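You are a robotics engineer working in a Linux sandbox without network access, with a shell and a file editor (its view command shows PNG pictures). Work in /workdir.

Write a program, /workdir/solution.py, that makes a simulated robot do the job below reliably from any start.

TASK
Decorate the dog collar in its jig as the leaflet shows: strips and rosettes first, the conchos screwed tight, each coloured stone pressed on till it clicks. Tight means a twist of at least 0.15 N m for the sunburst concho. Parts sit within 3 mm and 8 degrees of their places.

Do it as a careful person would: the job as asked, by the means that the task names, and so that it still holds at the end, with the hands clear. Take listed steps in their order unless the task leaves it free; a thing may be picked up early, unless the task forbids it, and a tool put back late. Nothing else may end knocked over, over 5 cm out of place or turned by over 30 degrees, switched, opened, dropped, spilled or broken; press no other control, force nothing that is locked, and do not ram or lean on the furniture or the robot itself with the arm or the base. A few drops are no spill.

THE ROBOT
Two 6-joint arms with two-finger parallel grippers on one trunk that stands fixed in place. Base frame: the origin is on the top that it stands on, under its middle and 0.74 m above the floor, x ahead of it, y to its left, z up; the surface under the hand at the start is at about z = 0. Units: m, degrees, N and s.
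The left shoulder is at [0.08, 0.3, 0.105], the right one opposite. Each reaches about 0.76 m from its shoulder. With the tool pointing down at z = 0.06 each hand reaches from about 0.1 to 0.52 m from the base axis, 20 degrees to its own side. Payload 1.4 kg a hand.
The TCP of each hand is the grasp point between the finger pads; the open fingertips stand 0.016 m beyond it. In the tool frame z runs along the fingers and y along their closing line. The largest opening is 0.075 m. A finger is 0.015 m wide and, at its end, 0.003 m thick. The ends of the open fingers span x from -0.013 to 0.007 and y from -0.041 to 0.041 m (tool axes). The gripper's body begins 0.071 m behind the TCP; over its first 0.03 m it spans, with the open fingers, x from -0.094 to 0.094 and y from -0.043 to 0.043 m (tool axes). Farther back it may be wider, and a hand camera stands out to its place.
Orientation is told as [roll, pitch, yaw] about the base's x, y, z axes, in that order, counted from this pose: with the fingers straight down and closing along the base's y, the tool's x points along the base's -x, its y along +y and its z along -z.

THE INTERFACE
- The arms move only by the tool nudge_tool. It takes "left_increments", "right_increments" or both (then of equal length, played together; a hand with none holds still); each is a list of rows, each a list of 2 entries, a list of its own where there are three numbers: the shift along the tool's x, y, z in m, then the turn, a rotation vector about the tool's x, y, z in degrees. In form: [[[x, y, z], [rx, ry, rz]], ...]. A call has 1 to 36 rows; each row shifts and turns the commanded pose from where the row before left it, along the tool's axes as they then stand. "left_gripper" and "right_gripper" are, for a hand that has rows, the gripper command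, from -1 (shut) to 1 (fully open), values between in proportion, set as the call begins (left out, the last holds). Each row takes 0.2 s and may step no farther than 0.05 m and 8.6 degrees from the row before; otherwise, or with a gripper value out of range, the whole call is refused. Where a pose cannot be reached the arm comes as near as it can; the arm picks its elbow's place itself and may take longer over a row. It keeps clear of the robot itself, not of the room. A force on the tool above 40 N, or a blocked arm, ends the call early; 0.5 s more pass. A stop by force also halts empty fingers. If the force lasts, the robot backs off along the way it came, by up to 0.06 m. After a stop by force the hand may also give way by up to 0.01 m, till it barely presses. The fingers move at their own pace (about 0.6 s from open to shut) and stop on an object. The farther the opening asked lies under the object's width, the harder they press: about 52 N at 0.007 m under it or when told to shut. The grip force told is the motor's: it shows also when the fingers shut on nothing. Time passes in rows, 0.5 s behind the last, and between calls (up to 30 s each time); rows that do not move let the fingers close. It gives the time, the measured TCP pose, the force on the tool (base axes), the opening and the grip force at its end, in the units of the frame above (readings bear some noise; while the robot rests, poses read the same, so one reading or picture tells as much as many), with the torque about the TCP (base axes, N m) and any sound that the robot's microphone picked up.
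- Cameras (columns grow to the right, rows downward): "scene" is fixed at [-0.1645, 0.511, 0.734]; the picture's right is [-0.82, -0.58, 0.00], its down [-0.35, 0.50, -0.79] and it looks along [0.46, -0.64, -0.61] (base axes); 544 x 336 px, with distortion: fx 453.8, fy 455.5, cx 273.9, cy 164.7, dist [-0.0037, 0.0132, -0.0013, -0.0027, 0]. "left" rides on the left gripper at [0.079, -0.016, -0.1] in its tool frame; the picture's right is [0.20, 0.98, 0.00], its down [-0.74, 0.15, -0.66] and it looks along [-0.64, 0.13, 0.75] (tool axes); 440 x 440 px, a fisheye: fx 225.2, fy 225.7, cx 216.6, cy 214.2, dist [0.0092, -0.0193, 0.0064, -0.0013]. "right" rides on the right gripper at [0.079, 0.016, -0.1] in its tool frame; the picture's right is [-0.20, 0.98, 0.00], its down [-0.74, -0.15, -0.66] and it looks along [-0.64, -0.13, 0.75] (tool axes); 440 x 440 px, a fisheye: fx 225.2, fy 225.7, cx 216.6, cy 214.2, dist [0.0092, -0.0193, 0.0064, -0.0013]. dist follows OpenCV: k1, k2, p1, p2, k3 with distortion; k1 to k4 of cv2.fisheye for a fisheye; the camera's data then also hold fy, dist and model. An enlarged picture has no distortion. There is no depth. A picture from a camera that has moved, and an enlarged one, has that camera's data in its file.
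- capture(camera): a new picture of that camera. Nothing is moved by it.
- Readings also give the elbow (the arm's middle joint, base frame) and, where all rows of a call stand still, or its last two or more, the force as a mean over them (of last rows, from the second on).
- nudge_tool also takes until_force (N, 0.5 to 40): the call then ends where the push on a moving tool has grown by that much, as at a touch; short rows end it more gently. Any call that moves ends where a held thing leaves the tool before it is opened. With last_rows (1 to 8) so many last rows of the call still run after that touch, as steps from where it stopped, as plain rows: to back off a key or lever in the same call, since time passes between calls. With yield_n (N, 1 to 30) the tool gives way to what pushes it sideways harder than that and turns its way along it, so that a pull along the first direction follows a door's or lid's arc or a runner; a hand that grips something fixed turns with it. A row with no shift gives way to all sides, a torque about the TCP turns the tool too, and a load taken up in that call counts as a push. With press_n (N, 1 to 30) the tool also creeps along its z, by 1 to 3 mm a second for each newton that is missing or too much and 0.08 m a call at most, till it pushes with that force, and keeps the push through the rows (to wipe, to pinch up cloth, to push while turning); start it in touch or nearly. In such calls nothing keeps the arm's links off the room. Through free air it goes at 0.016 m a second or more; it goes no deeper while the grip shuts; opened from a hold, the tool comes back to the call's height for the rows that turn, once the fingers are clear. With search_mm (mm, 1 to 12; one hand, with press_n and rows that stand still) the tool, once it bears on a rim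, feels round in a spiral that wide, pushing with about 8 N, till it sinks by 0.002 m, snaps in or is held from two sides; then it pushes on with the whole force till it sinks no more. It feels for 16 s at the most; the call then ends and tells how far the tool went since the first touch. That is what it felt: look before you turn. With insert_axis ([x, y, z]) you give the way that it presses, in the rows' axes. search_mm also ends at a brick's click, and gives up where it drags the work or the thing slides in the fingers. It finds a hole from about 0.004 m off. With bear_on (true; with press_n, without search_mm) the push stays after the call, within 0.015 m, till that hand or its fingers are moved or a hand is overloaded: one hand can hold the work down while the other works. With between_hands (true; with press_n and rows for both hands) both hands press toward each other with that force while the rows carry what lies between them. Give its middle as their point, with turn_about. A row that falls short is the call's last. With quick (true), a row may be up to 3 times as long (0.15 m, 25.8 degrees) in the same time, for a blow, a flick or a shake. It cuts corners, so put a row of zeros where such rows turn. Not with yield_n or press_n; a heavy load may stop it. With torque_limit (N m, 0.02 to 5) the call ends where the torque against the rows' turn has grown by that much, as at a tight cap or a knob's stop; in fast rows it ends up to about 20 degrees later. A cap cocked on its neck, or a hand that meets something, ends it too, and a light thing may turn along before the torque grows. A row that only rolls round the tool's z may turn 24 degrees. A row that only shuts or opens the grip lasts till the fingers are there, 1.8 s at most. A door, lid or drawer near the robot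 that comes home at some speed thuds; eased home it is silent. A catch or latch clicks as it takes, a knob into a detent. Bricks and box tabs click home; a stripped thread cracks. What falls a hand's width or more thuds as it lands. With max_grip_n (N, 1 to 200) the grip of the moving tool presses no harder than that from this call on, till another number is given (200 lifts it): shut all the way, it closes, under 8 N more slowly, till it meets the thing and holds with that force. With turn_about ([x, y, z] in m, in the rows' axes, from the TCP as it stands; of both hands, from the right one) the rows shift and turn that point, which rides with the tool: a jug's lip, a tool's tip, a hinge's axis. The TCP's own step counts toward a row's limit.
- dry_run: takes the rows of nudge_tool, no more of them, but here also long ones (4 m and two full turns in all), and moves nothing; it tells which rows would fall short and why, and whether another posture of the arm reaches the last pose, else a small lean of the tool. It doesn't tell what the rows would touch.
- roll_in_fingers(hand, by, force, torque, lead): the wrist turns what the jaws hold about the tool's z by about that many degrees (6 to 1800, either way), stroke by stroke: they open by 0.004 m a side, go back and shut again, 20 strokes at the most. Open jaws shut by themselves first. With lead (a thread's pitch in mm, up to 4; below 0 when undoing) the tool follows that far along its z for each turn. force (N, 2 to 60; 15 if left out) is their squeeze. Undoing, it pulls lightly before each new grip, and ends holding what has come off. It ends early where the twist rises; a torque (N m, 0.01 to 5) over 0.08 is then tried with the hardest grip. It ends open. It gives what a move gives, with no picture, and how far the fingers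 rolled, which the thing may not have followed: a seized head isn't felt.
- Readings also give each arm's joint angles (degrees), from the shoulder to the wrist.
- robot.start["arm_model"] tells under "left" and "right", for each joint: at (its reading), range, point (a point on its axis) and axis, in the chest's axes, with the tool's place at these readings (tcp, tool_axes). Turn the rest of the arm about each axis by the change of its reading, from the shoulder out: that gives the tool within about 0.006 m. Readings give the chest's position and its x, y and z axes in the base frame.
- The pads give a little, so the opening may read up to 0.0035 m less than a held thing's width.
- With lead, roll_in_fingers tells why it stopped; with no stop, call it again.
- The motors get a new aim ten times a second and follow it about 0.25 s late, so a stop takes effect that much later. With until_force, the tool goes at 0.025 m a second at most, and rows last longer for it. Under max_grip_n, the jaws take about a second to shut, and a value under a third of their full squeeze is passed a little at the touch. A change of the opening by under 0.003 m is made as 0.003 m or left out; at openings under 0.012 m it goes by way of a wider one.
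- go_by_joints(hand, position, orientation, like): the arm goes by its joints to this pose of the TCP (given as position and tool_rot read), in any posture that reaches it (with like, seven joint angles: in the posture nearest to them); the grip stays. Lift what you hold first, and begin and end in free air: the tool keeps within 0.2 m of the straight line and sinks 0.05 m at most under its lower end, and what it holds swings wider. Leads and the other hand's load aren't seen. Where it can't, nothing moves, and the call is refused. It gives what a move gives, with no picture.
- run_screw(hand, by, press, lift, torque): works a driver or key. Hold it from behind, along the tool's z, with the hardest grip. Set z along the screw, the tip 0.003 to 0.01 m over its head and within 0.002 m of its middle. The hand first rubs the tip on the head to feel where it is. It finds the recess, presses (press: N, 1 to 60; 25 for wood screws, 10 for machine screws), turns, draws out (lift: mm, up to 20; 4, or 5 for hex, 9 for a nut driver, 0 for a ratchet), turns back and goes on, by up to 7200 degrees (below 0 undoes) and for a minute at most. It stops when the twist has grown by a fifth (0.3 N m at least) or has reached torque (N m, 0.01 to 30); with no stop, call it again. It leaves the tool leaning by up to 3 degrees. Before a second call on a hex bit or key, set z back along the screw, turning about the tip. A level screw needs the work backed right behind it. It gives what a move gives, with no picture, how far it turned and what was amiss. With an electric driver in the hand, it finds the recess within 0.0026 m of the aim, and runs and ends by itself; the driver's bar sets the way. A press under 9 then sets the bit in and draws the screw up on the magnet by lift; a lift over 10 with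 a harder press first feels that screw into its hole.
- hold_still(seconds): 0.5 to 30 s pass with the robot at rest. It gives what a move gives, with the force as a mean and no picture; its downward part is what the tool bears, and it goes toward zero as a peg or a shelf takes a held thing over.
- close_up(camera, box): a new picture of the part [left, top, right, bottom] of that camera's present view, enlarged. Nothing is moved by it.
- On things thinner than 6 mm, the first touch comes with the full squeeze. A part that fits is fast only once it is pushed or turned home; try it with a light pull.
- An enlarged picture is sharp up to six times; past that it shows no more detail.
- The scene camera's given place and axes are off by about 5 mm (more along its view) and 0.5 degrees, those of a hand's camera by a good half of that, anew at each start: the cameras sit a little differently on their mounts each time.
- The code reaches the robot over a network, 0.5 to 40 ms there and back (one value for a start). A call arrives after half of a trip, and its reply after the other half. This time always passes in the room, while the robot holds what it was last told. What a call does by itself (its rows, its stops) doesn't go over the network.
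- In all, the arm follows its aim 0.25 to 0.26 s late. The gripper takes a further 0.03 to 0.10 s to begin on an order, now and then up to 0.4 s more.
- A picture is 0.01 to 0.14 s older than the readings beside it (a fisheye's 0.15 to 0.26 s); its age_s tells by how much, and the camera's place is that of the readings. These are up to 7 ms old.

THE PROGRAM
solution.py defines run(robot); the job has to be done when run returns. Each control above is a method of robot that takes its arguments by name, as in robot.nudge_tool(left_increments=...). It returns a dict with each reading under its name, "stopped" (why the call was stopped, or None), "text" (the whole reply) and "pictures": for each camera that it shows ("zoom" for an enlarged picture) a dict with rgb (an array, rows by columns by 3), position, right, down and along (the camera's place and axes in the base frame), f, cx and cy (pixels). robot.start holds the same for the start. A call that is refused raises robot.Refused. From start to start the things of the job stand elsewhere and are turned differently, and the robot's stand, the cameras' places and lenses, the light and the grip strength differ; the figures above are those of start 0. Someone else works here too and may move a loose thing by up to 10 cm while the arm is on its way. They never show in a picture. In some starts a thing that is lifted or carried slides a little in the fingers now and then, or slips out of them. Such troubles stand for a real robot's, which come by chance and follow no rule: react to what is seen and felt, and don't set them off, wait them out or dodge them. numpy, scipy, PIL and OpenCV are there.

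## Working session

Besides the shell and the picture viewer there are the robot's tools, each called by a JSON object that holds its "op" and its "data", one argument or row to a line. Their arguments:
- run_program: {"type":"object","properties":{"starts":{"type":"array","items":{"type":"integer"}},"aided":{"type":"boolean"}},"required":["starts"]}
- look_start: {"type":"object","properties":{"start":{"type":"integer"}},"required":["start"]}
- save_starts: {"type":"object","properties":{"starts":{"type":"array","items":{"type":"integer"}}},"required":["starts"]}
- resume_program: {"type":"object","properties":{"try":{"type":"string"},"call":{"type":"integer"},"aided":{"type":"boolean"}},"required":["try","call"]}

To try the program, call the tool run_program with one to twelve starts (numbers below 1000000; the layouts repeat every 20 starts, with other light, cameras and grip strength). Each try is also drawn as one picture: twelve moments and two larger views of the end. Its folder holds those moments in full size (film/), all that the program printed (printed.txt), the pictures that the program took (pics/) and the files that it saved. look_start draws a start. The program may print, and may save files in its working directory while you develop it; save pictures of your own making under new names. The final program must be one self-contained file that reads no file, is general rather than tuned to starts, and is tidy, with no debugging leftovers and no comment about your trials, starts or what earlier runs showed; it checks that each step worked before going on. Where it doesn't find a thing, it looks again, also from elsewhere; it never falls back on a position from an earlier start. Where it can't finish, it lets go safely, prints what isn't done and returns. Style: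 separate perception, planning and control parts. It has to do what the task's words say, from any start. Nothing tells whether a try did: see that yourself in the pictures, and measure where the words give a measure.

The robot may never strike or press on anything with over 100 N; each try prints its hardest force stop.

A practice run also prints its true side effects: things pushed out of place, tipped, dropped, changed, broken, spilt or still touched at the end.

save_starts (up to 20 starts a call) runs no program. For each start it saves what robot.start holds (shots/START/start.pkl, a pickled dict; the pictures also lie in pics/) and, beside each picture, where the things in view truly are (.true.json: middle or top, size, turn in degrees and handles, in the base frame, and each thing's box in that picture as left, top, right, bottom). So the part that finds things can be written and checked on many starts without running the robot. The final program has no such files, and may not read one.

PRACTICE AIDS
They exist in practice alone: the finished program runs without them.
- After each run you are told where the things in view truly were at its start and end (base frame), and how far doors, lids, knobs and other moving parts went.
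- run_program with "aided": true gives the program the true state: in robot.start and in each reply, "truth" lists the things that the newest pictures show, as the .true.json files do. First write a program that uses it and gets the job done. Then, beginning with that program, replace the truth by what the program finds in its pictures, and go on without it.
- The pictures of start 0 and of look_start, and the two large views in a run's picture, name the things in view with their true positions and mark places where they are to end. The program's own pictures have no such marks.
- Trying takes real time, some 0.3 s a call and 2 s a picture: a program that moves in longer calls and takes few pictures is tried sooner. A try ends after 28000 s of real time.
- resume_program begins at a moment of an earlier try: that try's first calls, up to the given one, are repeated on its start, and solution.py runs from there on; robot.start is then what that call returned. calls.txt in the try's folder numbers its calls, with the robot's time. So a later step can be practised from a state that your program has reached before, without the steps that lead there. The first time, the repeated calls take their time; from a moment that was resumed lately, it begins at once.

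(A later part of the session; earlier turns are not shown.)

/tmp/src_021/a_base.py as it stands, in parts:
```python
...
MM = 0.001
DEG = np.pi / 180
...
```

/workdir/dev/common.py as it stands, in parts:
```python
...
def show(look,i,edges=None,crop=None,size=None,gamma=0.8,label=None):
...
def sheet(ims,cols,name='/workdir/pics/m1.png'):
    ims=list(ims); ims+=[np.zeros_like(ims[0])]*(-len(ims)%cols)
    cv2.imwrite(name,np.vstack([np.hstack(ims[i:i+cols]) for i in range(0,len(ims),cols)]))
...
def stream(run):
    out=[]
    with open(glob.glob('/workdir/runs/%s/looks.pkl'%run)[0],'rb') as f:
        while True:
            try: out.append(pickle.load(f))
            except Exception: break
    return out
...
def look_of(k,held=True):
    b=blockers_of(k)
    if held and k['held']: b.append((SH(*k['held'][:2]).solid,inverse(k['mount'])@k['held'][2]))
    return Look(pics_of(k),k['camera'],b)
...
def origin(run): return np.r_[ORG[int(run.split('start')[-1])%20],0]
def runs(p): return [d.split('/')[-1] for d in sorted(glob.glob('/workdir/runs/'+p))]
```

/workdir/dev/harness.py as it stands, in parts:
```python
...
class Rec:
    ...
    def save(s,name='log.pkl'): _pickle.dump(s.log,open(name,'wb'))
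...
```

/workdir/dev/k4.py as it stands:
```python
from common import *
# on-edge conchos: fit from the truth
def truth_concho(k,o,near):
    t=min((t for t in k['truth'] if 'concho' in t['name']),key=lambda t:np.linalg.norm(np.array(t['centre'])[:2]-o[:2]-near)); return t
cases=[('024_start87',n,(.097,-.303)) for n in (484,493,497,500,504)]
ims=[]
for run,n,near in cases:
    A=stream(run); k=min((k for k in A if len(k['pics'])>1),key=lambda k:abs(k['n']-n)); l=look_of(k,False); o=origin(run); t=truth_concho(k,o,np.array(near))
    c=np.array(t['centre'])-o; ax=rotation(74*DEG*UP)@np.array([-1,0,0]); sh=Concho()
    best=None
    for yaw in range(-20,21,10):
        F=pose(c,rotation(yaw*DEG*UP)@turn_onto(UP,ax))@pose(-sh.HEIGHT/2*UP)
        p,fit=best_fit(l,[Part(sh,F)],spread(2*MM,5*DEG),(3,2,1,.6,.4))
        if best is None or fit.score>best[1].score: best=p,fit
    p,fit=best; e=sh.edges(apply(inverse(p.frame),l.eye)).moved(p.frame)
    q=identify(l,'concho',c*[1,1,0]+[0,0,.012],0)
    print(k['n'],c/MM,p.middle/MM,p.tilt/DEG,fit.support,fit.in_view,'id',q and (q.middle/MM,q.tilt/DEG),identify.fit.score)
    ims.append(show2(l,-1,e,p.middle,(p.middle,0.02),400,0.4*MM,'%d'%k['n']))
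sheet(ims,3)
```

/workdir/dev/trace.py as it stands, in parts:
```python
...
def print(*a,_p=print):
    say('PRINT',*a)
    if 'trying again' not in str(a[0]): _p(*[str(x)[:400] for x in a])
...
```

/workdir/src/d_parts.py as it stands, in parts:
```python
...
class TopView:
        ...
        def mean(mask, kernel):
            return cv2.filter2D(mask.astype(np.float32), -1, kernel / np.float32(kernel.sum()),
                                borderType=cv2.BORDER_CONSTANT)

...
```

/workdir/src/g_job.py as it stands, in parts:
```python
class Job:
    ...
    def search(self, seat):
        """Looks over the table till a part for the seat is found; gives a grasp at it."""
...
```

```bash
cd /workdir && ls runs | tail -20; awk '$1>=168 && $1<=182' runs/024_start96/verbose.txt | cut -c1-200; echo; awk '$1>=284 && $1<=298' runs/024_start88/verbose.txt | cut -c1-200; cat dev/common.py
```

```text
023_start65
023_start66
023_start68
023_start72
023_start74
023_start79
023_start80
024_start100
024_start84
024_start85
024_start86
024_start87
024_start88
024_start90
024_start91
024_start94
024_start96
024_start97
024_start98
025_start7
169   look r [ 0.7 -2.6 -1.0 -0.5 -0.3 -0.2] 0.96
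169   refresh True teal rosette [ 85.3 195.8  16.0] t0
170   discover strip [236.0  78.8] None 0.34
170 GRASP rosette -0.054 ('right', 'teal rosette [ 85.3 195.8  16.0] t0', '[ 85.3 195.8  31.5] [30  0  0]', 0.0465, 2.0) 0.2s
172   settle [ 0.6  1.1  0.9  0.1 -0.1 -0.0] F [0.0 0.6 0.0] q [5, 25, -48, 18, 3, 4] [-3, -14, 14, -5, -1, 1]
174   look r [-0.2  0.0  0.2  0.1  0.0  0.1] 0.94
174   refresh True teal rosette [ 85.5 195.5  16.0] t0
176   glide [-0.8 -0.6 -2.1 -0.3  0.2 -0.0] F [-0.2  0.8 -0.4] q [8, 35, 1, 7, 8, 5] [-3, -14, 14, -5, -1, 1]
177   glide [-0.4  0.9  0.6  0.2  0.0 -0.2] F [-1.3 -0.2 -0.3] q [7, 5, -13, -2, -12, 22] [-3, -14, 14, -5, -1, 1]
178   glide [-0.6 -1.6 -2.7 -0.4  0.4 -0.1] F [ 1.3  0.1 -0.3] q [-5, 36, 19, 6, 0, 2] [-3, -14, 14, -5, -1, 1]
178 TROUBLE the fingers didn't get down beside the rosette
178 PRINT the teal rosette -54 mm from the middle: the fingers didn't get down beside the rosette; trying again
182   JUMP r [ 0.7  0.5 -0.8]

286   look r [ 0.3 -0.2  2.1  0.1 -0.0 -0.1] 0.90
286   refresh True teal rosette [ 85.8 193.9  16.0] t0
286 GRASP rosette -0.054 ('right', 'teal rosette [ 85.8 193.9  16.0] t0', '[ 85.8 193.9  31.5] [-30   0   0]', 0.0465, 2.4) 0.3s
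288   settle [ 0.0 -0.4  0.1  0.2 -0.1  0.3] F [-0.2  0.5 -0.5] q [2, -9, 47, -48, 1, -19] [-5, -14, -10, 16, -2, 1]
290   look r [-0.9  0.9 -0.4  0.0  0.1  0.1] 0.90
290   refresh True teal rosette [ 85.8 193.9  16.0] t0
292   glide [-0.4 -0.3 -1.2 -0.1  0.2 -0.0] F [0.7 0.6 1.1] q [3, 30, 10, -10, -7, -2] [-5, -14, -10, 16, -2, 1]
293   glide [-0.1 -1.1  1.3 -0.1  0.1 -0.1] F [-0.5 -1.0 -0.2] q [-3, -3, 9, 14, 2, 3] [-5, -14, -10, 16, -2, 1]
294   glide [-0.4 -0.4 -0.4 -0.1  0.2 -0.0] F [-0.1 -0.2 -0.3] q [2, 27, -2, 6, -7, -3] [-5, -14, -10, 16, -2, 1]
294 TROUBLE the fingers didn't get down beside the rosette
294 PRINT the teal rosette -54 mm from the middle: the fingers didn't get down beside the rosette; trying again
298   JUMP r [ 0.2  0.1 -2.0]
import sys,pickle,time,glob
exec(''.join(open(f).read() for f in sorted(glob.glob('/workdir/src/[a-z]_*.py'))))
from scipy.optimize import least_squares
np.set_printoptions(suppress=True,linewidth=200,precision=2)
U=np.array([MM]*3+[DEG]*3)
def mkpic(d):
    p=Picture.__new__(Picture); p.__dict__.update(d); p.rgb=np.asarray(p.rgb,np.float32); return p
def mklook(k):
    return Look([mkpic(d) for d in k['look']['pictures']],k['look']['camera'],[(s,inverse(k['mount'])) for s in Gripper.fingers(k['opening'])+[Gripper.BODY]])
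def notes(pattern,name='look'):
    out=[]
    for d in sorted(glob.glob('/workdir/runs/'+pattern)):
        try: log=pickle.load(open(d+'/log.pkl','rb'))
        except FileNotFoundError: continue
        for n,k,r in log:
            if n=='note' and k==name: r['dir']=d.split('/')[-1]; out.append(r)
    return out
def show(look,i,edges=None,crop=None,size=None,gamma=0.8,label=None):
    p=look.pictures[i]; im=(255*(np.clip(p.rgb[:,:,::-1],0,255)/255)**gamma).astype(np.uint8); o=np.zeros(2)
    if crop is not None:
        c=p.project(look.local(crop[0])); r=crop[1]*p.focal[0]/np.linalg.norm(crop[0]-look.eye); o=np.round(c-r); n=int(2*r)
        im=cv2.warpAffine(im,np.array([[1,0,-o[0]],[0,1,-o[1]]]),(n,n))
    s=(size or im.shape[1])/im.shape[1]; im=cv2.resize(im,None,fx=s,fy=s,interpolation=cv2.INTER_CUBIC if s>1 else cv2.INTER_AREA)
    if size: im=cv2.resize(im,(size,size))
    if edges is not None:
        e=edges[~look.hidden(edges.points)]
        for u in p.project(look.local(e.points)):
            u=(u-o+.5)*s-.5
            if abs(u).max()<3000: cv2.circle(im,tuple(np.round(u*8).astype(int)),6,(0,255,0),-1,cv2.LINE_AA,3)
    if label: cv2.putText(im,label,(2,12),0,0.4,(0,255,255),1)
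    return im
def sheet(ims,cols,name='/workdir/pics/m1.png'):
    ims=list(ims); ims+=[np.zeros_like(ims[0])]*(-len(ims)%cols)
    cv2.imwrite(name,np.vstack([np.hstack(ims[i:i+cols]) for i in range(0,len(ims),cols)]))
def measure_idx(look,edges,reach,pivot):
    """dev version: returns index, pulls, offsets, steepness"""
    idx=np.arange(len(edges)); keep=~look.hidden(edges.points,0.7*MM); out=[]
    for picture in sorted(look.pictures,key=lambda p:-p.focal[0]):
        shown=keep&picture.shows(picture.project(look.local(edges.points))); keep&=~shown
        if not shown.any(): continue
        r=Look([picture],look.camera).measure(edges[shown],reach,pivot); out.append(np.c_[r,idx[shown]])
    return np.vstack(out) if out else np.zeros((0,10))
def bundle(items,make,v0,sd,reaches,names=None):
    """items: dict(look, frame, cov, pivot); make(v,item)->shape with edges(eye); frames get refined"""
    v=np.array(v0,float); sd=np.array(sd,float)
    for it in items: it['tw']=np.zeros(6)
    for reach in reaches:
        H=np.diag(sd**-2.); g=-(v-v0)/sd**2; keep=[]; allr=[]; cache={}
        def shapes(it):
            key=it.get('key')
            if key not in cache: cache[key]=[make(v,it)]+[make(v+1e-3*np.eye(len(v))[j],it) for j in range(len(v))]
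            return cache[key]
        for it in items:
            l=it['look']; F=motion(it['tw'],it['pivot'])@it['frame']; eye=apply(inverse(F),l.eye); S=shapes(it); e=S[0].edges(eye); ew=e.moved(F)
            r=measure_idx(l,ew,reach*MM,it['pivot']); it['n']=len(r); r=r[r[:,7]>2.5]; i=r[:,9].astype(int); D=[]
            for s in S[1:]:
                e2=s.edges(eye); D.append((((e2.points-e.points)@F[:3,:3].T)[i]*r[:,:3]).sum(1)/1e-3 if len(e2)==len(e) else np.zeros(len(i)))
            A=r[:,:6]; B=np.clip(np.array(D).T,-40,40); y=r[:,6]; nz=np.maximum(0.5,r[:,8]/4); Pi=np.linalg.inv(it['cov']); st=np.zeros(6)
            for soft in (3,2,1,1):
                w=np.minimum(1,r[:,7]/6)/nz**2/(1+((y-A@st)/(soft*nz))**2); Haa=A.T@(A*w[:,None])+Pi; ga=A.T@(w*y)-Pi@it['tw']; st=np.linalg.solve(Haa,ga)
            Hab=A.T@(B*w[:,None]); X=np.linalg.solve(Haa,Hab); H+=B.T@(B*w[:,None])-Hab.T@X; g+=B.T@(w*y)-Hab.T@st; keep.append((st,X)); allr.append(y-A@st)
            it['support']=(abs(y-A@st)<0.8).sum()/max(it['n'],1); it['res']=(i,y-A@st,e)
        dv=np.linalg.solve(H,g); v+=dv
        for it,(st,X) in zip(items,keep): it['tw']=it['tw']+st-X@dv
    for it in items: it['fitted']=motion(it['tw'],it['pivot'])@it['frame']
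    print('median res',np.median(abs(np.concatenate(allr))).round(3),'support',np.array([it['support'] for it in items]))
    print(' '.join('%s=%.2f(%.2f)'%t for t in zip(names or range(len(v)),v,np.sqrt(np.diag(np.linalg.inv(H))))))
    make(v,items[0]); return v
def stream(run):
    out=[]
    with open(glob.glob('/workdir/runs/%s/looks.pkl'%run)[0],'rb') as f:
        while True:
            try: out.append(pickle.load(f))
            except Exception: break
    return out
def SH(name,colour): return {'strip':Strip,'concho':Concho,'rosette':Rosette,'stone':Stone}[name](colour)
def pics_of(k): return [mkpic(dict(d,rgb=cv2.imdecode(d['rgb'],1))) for d in k['pics']]
def blockers_of(k): return [(s,inverse(k['mount'])) for s in Gripper.fingers(k['opening'])+[Gripper.BODY]]
def look_of(k,held=True):
    b=blockers_of(k)
    if held and k['held']: b.append((SH(*k['held'][:2]).solid,inverse(k['mount'])@k['held'][2]))
    return Look(pics_of(k),k['camera'],b)
def hand_look(k): return Look(pics_of(k),k['mount'],blockers_of(k))
def show2(look,i,edges,pivot,crop,size,reach=0.2*MM,label=None):
    """edges that match in green, the others in red"""
    p=look.pictures[i]; im=show(look,i,None,crop,size,0.6,label)
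    c=p.project(look.local(crop[0])); r=crop[1]*p.focal[0]/np.linalg.norm(crop[0]-look.eye); o=np.round(c-r); s=size/int(2*r)
    m=measure_idx(look,edges,reach,pivot)
    for row in m:
        u=(p.project(look.local(edges.points[int(row[9])]))-o+.5)*s-.5; ok=abs(row[6])<0.9 and row[7]>3
        if abs(u).max()<3000: cv2.circle(im,tuple(np.round(u*8).astype(int)),9,(0,255,0) if ok else (0,0,255),-1,cv2.LINE_AA,3)
    return im
ORG={0:(.19,-.10),1:(.24,.05),2:(.24,-.05),3:(.19,-.15),4:(.24,-.05),5:(.19,-.20),6:(.24,.05),7:(.19,0),8:(.19,-.10),9:(.24,-.15),10:(.19,-.10),11:(.19,0),12:(.24,0),13:(.19,0),14:(.24,-.05),15:(.24,.05),16:(.24,-.15),17:(.24,.05),18:(.24,0),19:(.24,-.15)}
def origin(run): return np.r_[ORG[int(run.split('start')[-1])%20],0]
def runs(p): return [d.split('/')[-1] for d in sorted(glob.glob('/workdir/runs/'+p))]
```

```bash
cd /workdir && awk '$1>=430 && $1<=540' runs/024_start96/verbose.txt | grep -v "look \|discover\|refresh" | cut -c1-190
```

```text
434   shut 200 0.0254 52.6
439   stroke h=17.3 [-4, 6, 8, 5, 6, 11, 15, 14, 23, 24, 33] 0.0254
443   collar [-0.1  0.4 -0.2 -0.1 -0.7 -0.2] 0.78
443   on concho [ 0.1 -0.1 -0.0  0.3  0.4  4.3] 0.88
443 DONE the silver concho +0 mm from the middle t=985 real=1215
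443 GRASP concho -0.054 ('right', 'silver concho [194.0 260.7   0.0] t0', '[193.4 258.6  18.8] [-60   6   6]', 0.033, 15.0) 3.8s
444   travel r 3 [193.4 258.6  43.8] [-60   6   6] err [ 3.6 -0.4 -1.5]
448 GRASP concho -0.054 ('right', 'silver concho [193.4 265.5   0.0] t0', '[192.9 263.3  18.9] [-60   6   6]', 0.033, 14.3) 1.6s
451   JUMP r [1.0 0.6 5.7]
451   settle [ 1.0  0.6  5.7  0.3 -0.5  0.0] F [-0.3 -0.2  1.0] q [0, -3, -122, 68, 14, -4] [3, -34, 50, -50, -1, 2]
453 TROUBLE the concho doesn't lie as it seemed to
453 PRINT the silver concho -54 mm from the middle: the concho doesn't lie as it seemed to; trying again
457   JUMP r [ -4.5  -4.2 -20.4]
459 GRASP concho -0.054 ('right', 'silver concho [193.4 258.9  -0.0] t0', '[191.4 257.8  18.8] [165   6  -6]', 0.033, 16.6) 3.0s
461   travel r 3 [191.4 257.8  43.8] [165   6  -6] err [-0.2 -1.1  2.6]
467 GRASP concho -0.054 ('right', 'silver concho [191.3 260.2   0.0] t0', '[189.4 259.1  18.9] [165   6  -6]', 0.033, 15.8) 2.1s
469   JUMP r [-0.4 -1.0 -1.4]
470   settle [ 1.2  0.5  2.5  0.4 -0.4  0.1] F [-1.1 -3.2 -0.7] q [-9, -37, 92, -42, 6, -18] [5, 2, -50, 3, -3, 10]
474   glide [ 1.2  2.3  5.1  0.7 -0.6 -0.0] F [ 0.0 -1.3 -0.1] q [3, -42, 26, -32, 17, 1] [5, 2, -50, 3, -3, 10]
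475   glide [ 2.2  3.0  7.8  0.9 -0.9  0.1] F [-2.6 -3.0 -0.4] q [-2, -57, 2, -29, 23, -19] [5, 2, -50, 3, -3, 10]
477   glide [ 1.1  2.6  0.9  0.5 -0.3 -0.1] F [1.3 2.1 1.7] q [1, 26, -17, -19, -1, 7] [5, 2, -50, 3, -3, 10]
477 TROUBLE the fingers didn't get down beside the concho
477 PRINT the silver concho -54 mm from the middle: the fingers didn't get down beside the concho; trying again
481   JUMP r [1.1 1.4 1.2]
484 GRASP concho -0.054 ('right', 'silver concho [192.4 259.2   0.0] t0', '[192.0 257.8  18.9] [165   0  -6]', 0.037, 19.4) 17.6s
485   travel r 1 [192.0 257.8  43.9] [165   1  -8] err [ -3.1  -3.1 -14.6]
488 GRASP concho -0.054 ('right', 'silver concho [195.8 263.1   3.2] t0', '[195.3 260.9  22.1] [-60   6   6]', 0.037, 19.5) 30.2s
490   travel r 3 [195.3 260.9  47.1] [-60   7   9] err [-2.9 -0.8 -9.7]
495 GRASP concho -0.054 ('right', 'silver concho [196.9 261.1   0.0] t0', '[196.4 259.0  18.8] [-60   6   6]', 0.033, 19.8) 2.5s
498   JUMP r [ 5.1  4.9 11.5]
500   JUMP r [-1.6 -1.1 -5.5]
500   settle [-1.6 -1.1 -5.5 -0.3  0.7 -0.2] F [-3.5 -3.4 -1.9] q [-4, -59, 242, -116, -27, 15] [8, 36, -50, 50, 8, 1]
504   glide [-0.0  1.0  2.3  0.3  0.0 -0.1] F [-4.3 -3.0 -1.3] q [-7, -24, -20, -9, -28, 13] [8, 36, -50, 50, 8, 1]
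505   glide [-0.1  1.5  4.6  0.8 -0.0  0.1] F [3.4 2.5 3.1] q [-14, -71, 32, -50, -66, -13] [8, 36, -50, 50, 8, 1]
506   glide [ 0.1  0.9  5.1  0.4 -0.4 -0.0] F [-5.6 -4.7 -1.3] q [-3, -112, 90, -77, -7, 11] [8, 36, -50, 50, 8, 1]
508   shut 25 0.0 7.1
508 TROUBLE the fingers missed the concho
508 PRINT the silver concho -54 mm from the middle: the fingers missed the concho; trying again
512   JUMP r [10.2  9.2  1.6]
513 GRASP concho -0.054 ('left', 'silver concho [194.4 260.4   0.0] t0', '[194.4 260.4  19.0] [0 0 0]', 0.037, 20.5) 3.1s
514   travel r 3 [  12.0 -200.0  140.0] [0 0 0] err [3.4 0.8 0.5]
515   travel l 3 [194.4 260.4  44.0] [0 0 0] err [-1.1 -0.3  6.7]
518 GRASP concho -0.054 ('left', 'silver concho [195.1 264.8   0.0] t0', '[195.0 264.8  19.0] [0 0 0]', 0.037, 20.0) 2.6s
520   settle [-1.2  0.9 -1.1  0.1  0.2  0.0] F [-1.4  0.4 -0.4] q [-4, 2, 53, -15, -2, -2] [1, -9, -24, 6, 1, 1]
524   glide [ 0.3 -0.8 -1.4 -0.1  0.0 -0.1] F [-1.2  0.8  0.3] q [3, 26, 27, -30, -13, -3] [1, -9, -24, 6, 1, 1]
525   glide [ 1.0 -0.2 -0.7 -0.2 -0.2  0.1] F [-2.4  0.3 -1.1] q [-9, 9, 38, -46, -14, 4] [1, -9, -24, 6, 1, 1]
527   shut 25 0.0259 21.0
528 REST [ 81.2 140.0  26.5] [0 0 0] 0.7135291967534407 0.6s
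529   travel l 3 [ 81.2 140.0  41.5] [0 0 0] err [-1.3  2.9 -4.3]
531   held firm 0.76 [ 0.1  0.0  0.5 -0.5  0.2 -0.6] [ 1.4  0.1 19.0]
533   glide [ 0.6 -1.2  1.2 -0.4 -0.1  0.0] F [-1.8  2.1 -1.7] q [-1, -2, 13, -20, -15, 1] [1, -9, -24, 6, 1, 1]
534   glide [ 0.4 -1.0  1.5 -0.4 -0.1 -0.1] F [ 0.9  0.1 -0.3] q [-1, -9, 15, -15, -16, -9] [1, -9, -24, 6, 1, 1]
538 GRASP concho -0.054 ('right', 'silver concho [ 80.2 138.1   8.0] t0', '[ 80.2 138.1  27.0] [0 0 0]', 0.037, 4.5) 0.6s
539   travel l 3 [ 12.0 470.0 140.0] [0 0 0] err [ 4.2  1.7 -2.4]
540   travel r 3 [ 80.2 138.1  52.0] [0 0 0] err [ 0.6 -0.3  5.4]
```

```bash
cd /workdir && cat src/a_base.py | sed -n 1,230p
```

```text
"""Decorates the dog collar in its jig: strips, rosettes, conchos, stones.

The file has five parts: geometry, the shapes of the things, perception, planning and
control. All poses are 4 x 4 matrices in the bench frame, whose origin lies on the table
under the collar's middle post, with y along the collar toward the buckle and z up.
"""
from contextlib import suppress
from copy import copy
from dataclasses import dataclass, field
from functools import lru_cache, partial
from itertools import combinations, product

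import cv2
import numpy as np
from scipy.ndimage import distance_transform_edt, gaussian_filter1d
from scipy.spatial import ConvexHull
from scipy.spatial.transform import Rotation

# ======================================================================================
# Geometry
# ======================================================================================

MM = 0.001
DEG = np.pi / 180
UP = np.array([0.0, 0.0, 1.0])
TOOL_DOWN = np.diag([-1.0, 1.0, -1.0])
HANDS = ("right", "left")


def unit(vectors):
    vectors = np.asarray(vectors, float)
    return vectors / np.maximum(np.linalg.norm(vectors, axis=-1, keepdims=True), 1e-12)


def rotation(vector):
    return cv2.Rodrigues(np.asarray(vector, float))[0]


def rotation_vector(matrix):
    return Rotation.from_matrix(matrix).as_rotvec()


def pose(position=(0, 0, 0), axes=np.eye(3)):
    result = np.eye(4)
    result[:3, :3], result[:3, 3] = axes, position
    return result


def squared(axes):
    """The rotation whose columns are nearest to these rounded axes."""
    left, _, right = np.linalg.svd(np.array(axes, float).T)
    return left @ right


def inverse(frame):
    return np.linalg.inv(frame)


def apply(frame, points):
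    return np.asarray(points) @ frame[:3, :3].T + frame[:3, 3]


def shifted(frame, shift):
    return pose(shift) @ frame


def motion(twist, pivot):
    """The rigid motion that turns by twist[3:] about the pivot and shifts by twist[:3]."""
    turn = rotation(twist[3:])
    return pose(pivot + twist[:3] - turn @ pivot, turn)


def twist_of(frame, pivot):
    return np.r_[apply(frame, pivot) - pivot, rotation_vector(frame[:3, :3])]


def difference(goal, frame):
    return twist_of(goal @ inverse(frame), frame[:3, 3])


def angle_between(a, b):
    return float(np.arccos(np.clip(unit(a) @ unit(b), -1, 1)))


def turn_onto(a, b):
    """The smallest rotation that brings direction a to direction b."""
    axis = np.cross(a, b)
    if np.linalg.norm(axis) < 1e-9:
        axis = np.cross(a, [0.6, 0.8, 0.01])
    return rotation(unit(axis) * angle_between(a, b))


def yaw_of(frame):
    return float(np.arctan2(frame[1, 0], frame[0, 0]))


def wrapped(angle, period=2 * np.pi):
    return (angle + period / 2) % period - period / 2


def circle(radius, height, count, phase=0.0):
    angles = phase + np.arange(count) * 2 * np.pi / count
    return np.c_[radius * np.cos(angles), radius * np.sin(angles), np.full(count, height)]


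def level_grid(xs, ys, spacing, height):
    x, y = np.meshgrid(np.arange(*xs, spacing), np.arange(*ys, spacing), indexing="ij")
    return np.stack([x, y, np.full(x.shape, height)], -1)


def spread(shift, turn):
    """A diagonal covariance of a twist from its standard deviations."""
    return np.diag(np.r_[np.broadcast_to(shift, 3), np.broadcast_to(turn, 3)] ** 2)


class Chain:
    """The forward and inverse kinematics of one arm, as its readings tell them."""

    JOINTS = [0, 1, 3, 4, 5, 6]

    def __init__(self, start, hand):
        model = start["arm_model"][hand]
        chest = np.array([0.0, 0.0, start["chest position"][2]])
        self.rest = np.array(model["at"])[self.JOINTS] * DEG
        self.limits = np.array(model["range"])[self.JOINTS] * DEG
        self.points = np.array(model["point"])[self.JOINTS] + chest
        self.axes = unit(np.array(model["axis"])[self.JOINTS])
        self.tool = pose(model["tcp"] + chest, squared(model["tool_axes"]))

    def solve(self, joints):
        """The tool's pose, and the axis and a point on the axis of each joint."""
        turn, shift = np.eye(3), np.zeros(3)
        axes, points = np.empty((6, 3)), np.empty((6, 3))
        for i, angle in enumerate(joints - self.rest):
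            axes[i], points[i] = turn @ self.axes[i], turn @ self.points[i] + shift
            turn = turn @ rotation(self.axes[i] * angle)
            shift = points[i] - turn @ self.points[i]
        return pose(shift, turn) @ self.tool, axes, points

    def forward(self, joints):
        return self.solve(joints)[0]

    def jacobian(self, joints):
        tool, axes, points = self.solve(joints)
        return np.vstack([np.cross(axes, tool[:3, 3] - points).T, axes.T])

    def guess(self, goal):
        """An elbow-up posture that faces the goal."""
        reach = goal[:2, 3] - self.points[0, :2]
        heading = np.arctan2(reach[1], reach[0])
        roll = wrapped(yaw_of(goal @ pose(axes=TOOL_DOWN)) - heading)
        signs = np.sign(self.axes[:, 2])
        return np.array([heading * signs[0], 0.5, 1.6, 1.0, np.pi / 2, roll * signs[5]])

    def backward(self, goal, joints=None):
        """The joint angles that reach the goal, or None; the limits are not checked."""
        joints = np.array(self.guess(goal) if joints is None else joints)
        for _ in range(25):
            tool, axes, points = self.solve(joints)
            error = np.r_[goal[:3, 3] - tool[:3, 3],
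                          cv2.Rodrigues(goal[:3, :3] @ tool[:3, :3].T)[0].ravel()]
            if np.abs(error).max() < 2e-5:
                return joints
            jacobian = np.vstack([np.cross(axes, tool[:3, 3] - points).T, axes.T])
            step = np.linalg.solve(jacobian.T @ jacobian + 1e-6 * np.eye(6), jacobian.T @ error)
            joints += step * min(1.0, 0.5 / np.abs(step).max())
        return None

    def margin(self, joints):
        """How far the posture keeps from the nearest joint limit."""
        return min((joints - self.limits[:, 0]).min(), (self.limits[:, 1] - joints).min())

    def ramp(self, start, end, stride=0.03, turn=6 * DEG):
        """Postures from one to another, with the tool's place on a straight line."""
        first, last = self.forward(start), self.forward(end)
        shift = last[:3, 3] - first[:3, 3]
        count = int(max(np.linalg.norm(shift) / stride, np.abs(end - start).max() / turn,
                        np.linalg.norm(difference(last, first)[3:]) / turn)) + 1
        postures = []
        for share in np.arange(1, count + 1) / count:
            between = start + share * (end - start)
            frame = self.forward(between)
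            frame[:3, 3] = first[:3, 3] + share * shift
            straight = self.backward(frame, between)
            fits = straight is not None and self.margin(straight) > 0
            postures.append(straight if fits else between)
        return postures


class Hull:
    """A convex solid."""

    def __init__(self, corners):
        self.corners = np.asarray(corners, float)
        planes = np.unique(ConvexHull(self.corners).equations.round(7), axis=0)
        self.normals, self.offsets = planes[:, :3], planes[:, 3]

    @staticmethod
    def box(xs, ys, top, bottom=-0.02):
        return Hull([[x, y, z] for x in xs for y in ys for z in (bottom, top)])

    @property
    def top(self):
        return self.corners[:, 2].max()

    def moved(self, frame):
        hull = copy(self)
        hull.corners, hull.normals = apply(frame, self.corners), self.normals @ frame[:3, :3].T
        hull.offsets = self.offsets - hull.normals @ frame[:3, 3]
        return hull

    def distance(self, points):
        """At most the distance of each point from the solid; below zero inside it."""
        return (points @ self.normals.T + self.offsets).max(axis=1)

    def hides(self, eye, points, margin=0.0):
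        """Whether the solid, grown by the margin, lies between the eye and each point."""
        height = self.normals @ eye + self.offsets - margin
        rate = (points - eye) @ self.normals.T
        crossing = -height / np.where(np.abs(rate) < 1e-12, 1e-12, rate)
        enters = np.where(rate < 0, crossing, 0).max(axis=1)
        leaves = np.where(rate >= 0, crossing, 1).min(axis=1)
        return np.maximum(enters, 0) < np.minimum(leaves, 1)
```

```bash
cd /workdir/dev && cat > e1.py <<'EOF'
from common import *
import re
rows=[]
for run in runs('02[34]_*'):
    try: A=stream(run)
    except Exception: continue
    ns=np.array([k['n'] for k in A])
    for line in open('/workdir/runs/%s/verbose.txt'%run):
        m=re.match(r'(\d+)\s+(settle) \[([^\]]*)\]',line)
        if m:
            n=int(m[1]); e=np.array(re.findall(r'-?\d+\.\d',m[3]),float); i=np.searchsorted(ns,n)
            if i<len(A) and ns[i]-n<4: rows.append((A[i]['q'][2]/DEG,A[i]['q'][1]/DEG,np.linalg.norm(e[:3]),abs(e[2])))
R=np.array(rows); np.save('/tmp/e1.npy',R)
for lo in range(0,180,10):
    s=R[(R[:,0]>=lo)&(R[:,0]<lo+10)]
    if len(s): print(lo,len(s),'sh %.0f'%s[:,1].mean(),'med %.1f p90 %.1f max %.1f'%(np.median(s[:,2]),np.percentile(s[:,2],90),s[:,2].max()))
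EOF
python3 e1.py
```

```text
20 3 sh 64 med 5.8 p90 5.8 max 5.8
30 8 sh 60 med 3.6 p90 6.4 max 8.6
40 30 sh 54 med 1.9 p90 3.2 max 4.4
50 38 sh 49 med 1.3 p90 2.4 max 3.6
60 25 sh 44 med 1.6 p90 2.9 max 3.7
70 37 sh 37 med 0.9 p90 2.1 max 2.8
80 60 sh 31 med 0.9 p90 1.9 max 2.6
90 76 sh 25 med 0.8 p90 1.3 max 2.5
100 98 sh 16 med 0.7 p90 1.5 max 2.0
110 105 sh 8 med 0.6 p90 1.4 max 2.3
120 106 sh 0 med 0.6 p90 1.2 max 1.9
130 105 sh -12 med 0.6 p90 1.2 max 2.2
140 68 sh -24 med 0.6 p90 0.9 max 1.4
150 3 sh -26 med 0.6 p90 0.7 max 0.7
```

```bash
cd /workdir && head -c 1800 truth20.txt; echo; grep -h "discover" runs/02[34]_*/verbose.txt | grep -v None | python3 -c "
import sys,re
n=0
for l in sys.stdin:
    m=re.search(r'\] (\w+) (\w+) \[([^\]]*)\] t(\d+) ([\d.]+)',l)
    p=[float(x) for x in re.findall(r'-?\d+\.\d',m[3])]; n+=1
    if abs(p[0])<38 and -283<p[1]<258: print(l.strip())
print(n)"
```

```text
-- 0
   leather overlay strip (0.34, 0.042, 0.018) -87.0 0 [0.016, 0.019] 
   leather overlay strip (0.346, -0.282, 0.018) -90.0 0 [0.016, 0.019] 
   leather rosette (0.275, -0.315, 0.018) -90.0 0 [0.016, 0.019] 
   leather rosette (0.275, -0.025, 0.018) -90.0 0 [0.016, 0.019] 
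   leather rosette (0.275, 0.095, 0.018) -90.0 0 [0.016, 0.019] 
   stone stud (0.285, -0.231, 0.014) -171.0 0 [0.008, 0.02] 
   stone stud (0.309, -0.374, 0.006) -79.0 0 [0.0, 0.012] 
   stone stud (0.315, 0.143, 0.01) 160.0 38 [-0.002, 0.021] 
   stone stud (0.384, -0.301, 0.006) -111.0 0 [0.0, 0.012] 
   stone stud (0.39, -0.012, 0.006) 142.0 0 [0.0, 0.012] 
   stone stud (0.398, -0.194, 0.006) -45.0 0 [0.0, 0.012] 
   sunburst concho (0.235, -0.425, 0.005) -144.0 0 [0.0, 0.011] 
   sunburst concho (0.255, -0.162, 0.013) 159.0 0 [0.008, 0.019] 
   sunburst concho (0.257, 0.239, 0.005) 98.0 0 [0.0, 0.011] 
   others [('knurled pommel nut', (0.315, 0.305, 0.011)), ('steel butt ring', (0.32, 0.38, 0.005))]
-- 1
   leather overlay strip (0.385, -0.135, 0.018) -90.0 0 [0.016, 0.019] 
   leather overlay strip (0.395, 0.209, 0.018) -94.0 0 [0.016, 0.019] 
   leather rosette (0.325, -0.165, 0.018) -90.0 0 [0.016, 0.019] 
   leather rosette (0.325, 0.125, 0.018) -90.0 0 [0.016, 0.019] 
   leather rosette (0.325, 0.245, 0.018) -90.0 0 [0.016, 0.019] 
   stone stud (0.156, 0.174, 0.006) -171.0 0 [0.0, 0.012] 
   stone stud (0.303, -0.083, 0.014) -3.0 0 [0.008, 0.02] 
   stone stud (0.348, -0.026, 0.014) 173.0 0 [0.008, 0.02] 
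   stone stud (0.351, -0.283, 0.006) 166.0 0 [0.0, 0.012] 
   stone stud (0.426, -0.051, 0.006) 78.0 0 [0.0, 0.012] 
   stone stud (0.44, -0.011, 0.006) 160.0 0 [0.0, 0.012] 
   sunburst concho (0.332, 0.358, 0.005) 3.0 0 [0.0, 0.011] 
   sunburst concho (0.448, -0.139, 0.005) -163.
176   discover stone [ 15.0 -94.0] silver concho [ 15.4 -95.7   1.5] t39 0.43
1000   discover stone [  15.0 -164.0] silver concho [  19.1 -162.3    5.6] t36 0.49
1002   discover stone [  15.0 -120.0] silver concho [  19.6 -117.5    6.0] t36 0.48
1082   discover stone [ 0.4 80.5] white stone [ 1.0 81.8 14.3] t0 0.66
1111   discover stone [-0.8 79.7] white stone [ 0.8 80.3 14.3] t0 0.66
1136   discover stone [-0.8 78.3] white stone [ 0.9 78.6 14.3] t0 0.67
1161   discover stone [-0.8 76.7] white stone [ 0.9 76.7 14.3] t0 0.67
1164   discover stone [ 0.9 76.7] white stone [ 1.0 77.0 14.3] t0 0.69
1186   discover stone [-0.8 76.3] white stone [ 0.8 76.4 14.3] t0 0.66
1190   discover stone [ 0.8 76.4] white stone [ 1.1 75.2 14.3] t0 0.66
1212   discover stone [-0.8 74.9] white stone [ 0.6 75.2 14.3] t0 0.66
987   discover stone [  15.0 -112.0] silver concho [  23.6 -109.7    8.7] t38 0.46
783   discover stone [  -0.2 -159.6] blue stone [  -0.1 -159.6   14.3] t0 0.62
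884   discover stone [   0.2 -160.3] blue stone [   0.1 -160.4   17.9] t0 0.67
909   discover stone [   0.2 -160.2] blue stone [   0.2 -160.4   17.9] t0 0.68
1079   discover concho [3.9 4.9] silver concho [ 0.1 -0.5 14.3] t0 0.76
1647   discover stone [-16.5 127.1] blue stone [ -3.5 147.9  14.3] t0 0.43
812   discover stone [ -1.2 -98.0] white stone [ -1.5 -97.8  17.8] t0 0.67
817   discover stone [ -1.5 -97.8] white stone [ -1.3 -98.0  17.8] t0 0.67
844   discover stone [ -0.8 -97.3] white stone [ -1.0 -97.1  17.5] t0 0.67
866   discover stone [ -0.8 -97.1] white stone [ -1.1 -97.2  17.6] t0 0.69
871   discover stone [ -1.1 -97.2] white stone [ -0.9 -97.0  17.6] t0 0.67
895   discover stone [  0.1 -96.5] white stone [ -0.4 -97.0  17.8] t0 0.68
899   discover stone [ -0.4 -97.0] white stone [  0.7 -94.7  14.3] t0 0.69
922   discover stone [  0.2 -96.1] white stone [ -0.1 -96.7  17.7] t0 0.67
668   discover stone [  15.2 -173.6] silver concho [  17.3 -173.1    4.1] t38 0.42
790   discover stone [-25.6 177.4] blue stone [ -6.6 159.9  14.3] t0 0.43
791   discover stone [ 15.0 160.0] silver concho [ 17.8 159.8   5.0] t37 0.42
793   discover stone [ 15.1 132.4] silver concho [ 18.7 130.3   5.6] t37 0.45
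73   discover strip [  6.5 133.9] black strip [  5.0 130.0  19.8] t22 0.60
137   discover strip [  3.1 139.6] black strip [ -0.6 128.3  16.9] t10 0.75
217   discover strip [  2.3 139.5] black strip [  0.2 129.1  17.1] t11 0.71
239   discover strip [  4.1 138.7] black strip [ -0.8 129.1  17.1] t10 0.74
865   discover stone [  15.0 -114.0] silver concho [  17.2 -115.9    4.3] t36 0.45
739   discover stone [  15.0 -140.0] silver concho [  21.7 -142.8    7.9] t36 0.43
740   discover stone [  15.0 -108.0] silver concho [  21.6 -111.4    7.7] t36 0.46
484   discover stone [14.7 75.3] silver concho [20.2 76.9  7.7] t34 0.44
510
```

```bash
cd /workdir/dev && python3 k4.py; grep -n "concho" ../runs/024_start94/verbose.txt | sed -n 1,200p | awk '{ $1=$1; print }' | cut -c1-170 | sed -n 18,75p
```

```text
484 [  99. -304.   27.] [  98.05 -302.76   26.54] 87.37494549077941 0.23943661971830985 71 id (array([ 101.41, -306.2 ,    2.95]), 92.54183824237512) 0.4793388429752066
493 [  97. -303.   13.] [  96.52 -303.03   11.55] 89.23949876099582 0.36585365853658536 82 id None 0.2808988764044944
497 [  97. -303.   13.] [  98.12 -303.24   12.92] 87.01279384667362 0.32558139534883723 86 id None 0.2982456140350877
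500 [  97. -303.   13.] [  97.27 -303.34   12.95] 83.60355356931454 0.3225806451612903 93 id (array([  99.05, -301.77,   11.53]), 108.59694496870924) 0.47572815533980584
504 [  97. -303.   13.] [  96.69 -302.89   14.91] 89.64988912423719 0.6804123711340206 97 id (array([  96.37, -302.16,   15.78]), 89.32828761056139) 0.5677966101694916
265:316 refresh True silver concho [ 196.5 -158.4 -0.0] t0
266:316 GRASP concho 0.0 ('right', 'silver concho [ 196.5 -158.4 -0.0] t0', '[ 196.5 -158.4 19.0] [0 0 0]', 0.037, 1.3) 0.4s
269:320 refresh True silver concho [ 196.7 -157.9 -0.0] t0
278:328 on concho None 0.03
292:342 on concho [ -0.0 -0.1 2.7 0.1 0.0 -14.4] 0.69
298:352 on concho [ 0.0 -0.1 2.2 0.4 -0.2 1.5] 0.77
304:362 on concho [ 0.0 -0.1 1.7 0.2 -0.1 16.7] 0.76
310:372 on concho [ 0.0 -0.1 1.2 0.3 -0.2 3.5] 0.77
316:382 on concho [ 0.0 -0.1 0.7 0.2 -0.0 -12.4] 0.77
322:405 on concho [ 0.1 -0.1 0.3 0.3 -0.1 5.6] 0.76
329:423 on concho [-0.0 -0.1 -0.1 0.2 0.3 1.0] 0.88
330:423 DONE the silver concho +0 mm from the middle t=943 real=1155
331:423 GRASP concho -0.054 ('right', 'silver concho [ 94.7 -265.7 4.4] t19', '[ 94.3 -271.8 22.4] [ 87 -19 0]', 0.037, 1.9) 0.4s
334:427 refresh True silver concho [ 94.0 -265.0 4.4] t19
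336:428 GRASP concho -0.054 ('right', 'silver concho [ 94.0 -265.0 4.4] t19', '[ 93.8 -271.3 22.3] [ 88 -19 0]', 0.037, 1.3) 0.4s
339:431 refresh True silver concho [ 94.3 -265.1 4.4] t19
353:437 PRINT the silver concho -54 mm from the middle: the right hand was stopped: stopped in row 5 (right hand): the held thing left the tool; the commanded pose is now
356:443 discover concho [ 97.9 -297.6] silver concho [ 97.6 -296.9 11.3] t173 0.62
360:446 GRASP concho -0.054 ('right', 'silver concho [ 97.6 -296.9 11.3] t173', '[ 100.5 -307.6 18.5] [-75 44 0]', 0.037, 40.2) 0.3s
363:450 refresh True silver concho [ 98.4 -297.8 11.0] t173
366:452 GRASP concho -0.054 ('right', 'silver concho [ 98.4 -297.8 11.0] t173', '[ 101.1 -308.5 18.1] [-69 44 6]', 0.037, 40.2) 0.5s
369:456 refresh True silver concho [ 98.2 -297.7 11.0] t172
373:461 TROUBLE the fingers didn't get down beside the concho
374:461 PRINT the silver concho -54 mm from the middle: the fingers didn't get down beside the concho; trying again
378:467 GRASP concho -0.054 ('right', 'silver concho [ 98.2 -297.7 11.0] t172', '[ 96.7 -308.5 18.1] [-92 44 6]', 0.037, 42.0) 1.3s
381:471 refresh True silver concho [ 98.0 -297.8 11.0] t172
383:472 GRASP concho -0.054 ('right', 'silver concho [ 98.0 -297.8 11.0] t172', '[ 94.4 -308.1 18.1] [-103 44 6]', 0.037, 42.2) 1.4s
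386:475 discover concho [ 98.4 -298.4] silver concho [ 97.9 -298.5 11.7] t152 0.67
387:475 refresh True silver concho [ 97.9 -298.5 11.7] t152
388:475 TROUBLE the concho doesn't lie as it seemed to
389:475 PRINT the silver concho -54 mm from the middle: the concho doesn't lie as it seemed to; trying again
393:481 GRASP concho -0.054 ('right', 'silver concho [ 97.9 -298.5 11.7] t152', '[ 99.3 -285.5 19.9] [-96 -44 0]', 0.037, 34.7) 0.9s
396:485 discover concho [ 98.2 -295.9] silver concho [ 98.2 -298.2 11.1] t179 0.50
397:485 refresh True silver concho [ 98.2 -298.2 11.1] t179
402:489 GRASP concho -0.054 ('right', 'silver concho [ 98.2 -298.2 11.1] t179', '[ 88.1 -301.0 18.2] [ 15 -44 0]', 0.037, 44.5) 1.1s
405:493 discover concho [ 98.3 -298.3] silver concho [ 99.1 -296.7 11.0] t179 0.50
406:493 refresh True silver concho [ 99.1 -296.7 11.0] t179
410:496 GRASP concho -0.054 ('right', 'silver concho [ 99.1 -296.7 11.0] t179', '[ 88.9 -299.4 18.2] [ 15 -44 0]', 0.037, 44.0) 0.6s
413:500 discover concho [ 99.2 -296.7] silver concho [ 100.7 -297.3 11.1] t180 0.48
414:500 refresh True silver concho [ 100.7 -297.3 11.1] t180
428:505 PRINT the silver concho -54 mm from the middle: the right hand was stopped: stopped in row 9 (right hand): the held thing left the tool; the commanded pose is now
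431:511 discover concho [ 91.5 -297.8] silver concho [ 94.7 -297.1 11.1] t178 0.44
437:516 GRASP concho -0.054 ('right', 'silver concho [ 94.7 -297.1 11.1] t178', '[ 84.6 -299.9 18.2] [ 15 -44 0]', 0.037, 42.4) 0.9s
440:520 discover concho [ 94.9 -297.1] silver concho [ 96.2 -298.1 11.0] t179 0.50
441:520 refresh True silver concho [ 96.2 -298.1 11.0] t179
445:523 GRASP concho -0.054 ('right', 'silver concho [ 96.2 -298.1 11.0] t179', '[ 86.0 -300.8 18.2] [ 15 -44 0]', 0.037, 42.0) 0.8s
448:527 discover concho [ 96.2 -298.0] silver concho [ 96.8 -297.8 11.1] t179 0.49
449:527 refresh True silver concho [ 96.8 -297.8 11.1] t179
455:535 TROUBLE the concho isn't in the fingers as it was
460:544 discover concho [ 87.1 -304.8] None 0.17
461:544 refresh False silver concho [ 89.9 -300.0 25.2] t93
462:545 discover concho [ 94.3 -291.0] silver concho [ 96.2 -290.4 0.0] t0 0.86
463:545 GRASP concho -0.054 ('right', 'silver concho [ 96.2 -290.4 0.0] t0', '[ 96.2 -290.4 19.0] [60 0 0]', 0.037, 0.7) 0.7s
466:549 refresh True silver concho [ 96.5 -290.3 0.0] t0
469:550 GRASP concho -0.054 ('right', 'silver concho [ 96.5 -290.3 0.0] t0', '[ 96.5 -290.3 19.0] [60 0 0]', 0.037, 0.7) 0.5s
472:553 refresh True silver concho [ 96.7 -290.3 0.0] t0
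481:561 on concho None 0.02
495:576 on concho [-0.0 -0.1 2.7 0.3 -0.2 0.6] 0.68
```

View /workdir/pics/m1.png

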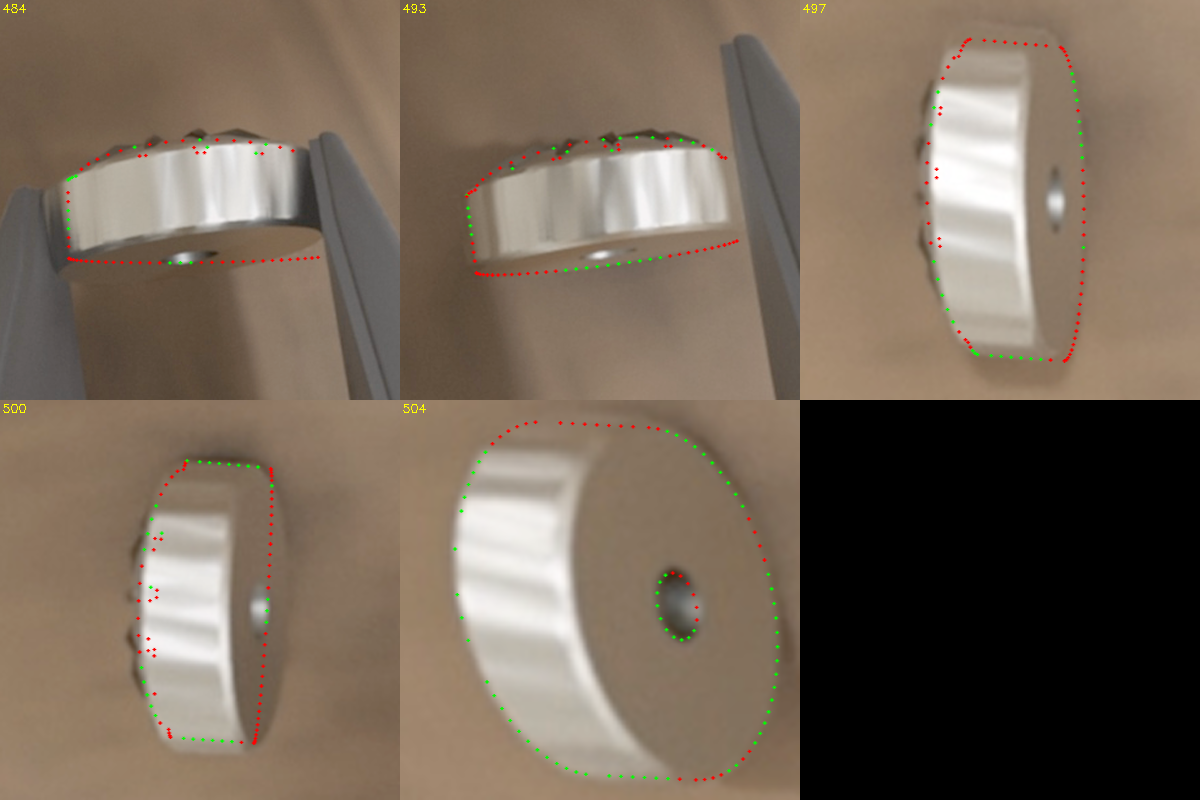

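```bash
cd /workdir/dev && cat > k5.py <<'EOF'
from common import *
def truth_concho(k,o,near):
    return min((t for t in k['truth'] if 'concho' in t['name']),key=lambda t:np.linalg.norm(np.array(t['centre'])[:2]-o[:2]-near))
ims=[]
for run,ns,near in (('024_start94',(443,450,456,475,485,493,511,520,535,544),(.097,-.298)),('024_start87',(466,472),(.097,-.303))):
    A=stream(run); o=origin(run)
    for n in ns:
        k=min((k for k in A if len(k['pics'])>1),key=lambda k:abs(k['n']-n)); l=look_of(k,False); t=truth_concho(k,o,np.array(near))
        c=np.array(t['centre'])-o; print(run,k['n'],c/MM,t.get('tilt'),t.get('yaw'))
        ims.append(show(l,-1,None,(c,0.02),300,0.7,'%d'%k['n']))
sheet(ims,4)
EOF
python3 k5.py
```

```text
024_start94 443 [  98. -297.    5.] 180 89.0
024_start94 450 [  98. -297.    5.] 180 89.0
024_start94 456 [  98. -297.    5.] 180 89.0
024_start94 475 [  98. -297.    5.] 180 89.0
024_start94 485 [  98. -297.    5.] 180 89.0
024_start94 493 [  98. -297.    5.] 180 89.0
024_start94 511 [  94. -297.    5.] 180 90.0
024_start94 520 [  94. -297.    5.] 180 90.0
024_start94 535 [  84. -302.   30.] 94 147.0
024_start94 544 [  96. -291.    5.] 0 165.0
024_start87 466 [  83. -300.    5.] 180 127.0
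024_start87 472 [  83. -300.    5.] 180 127.0
```

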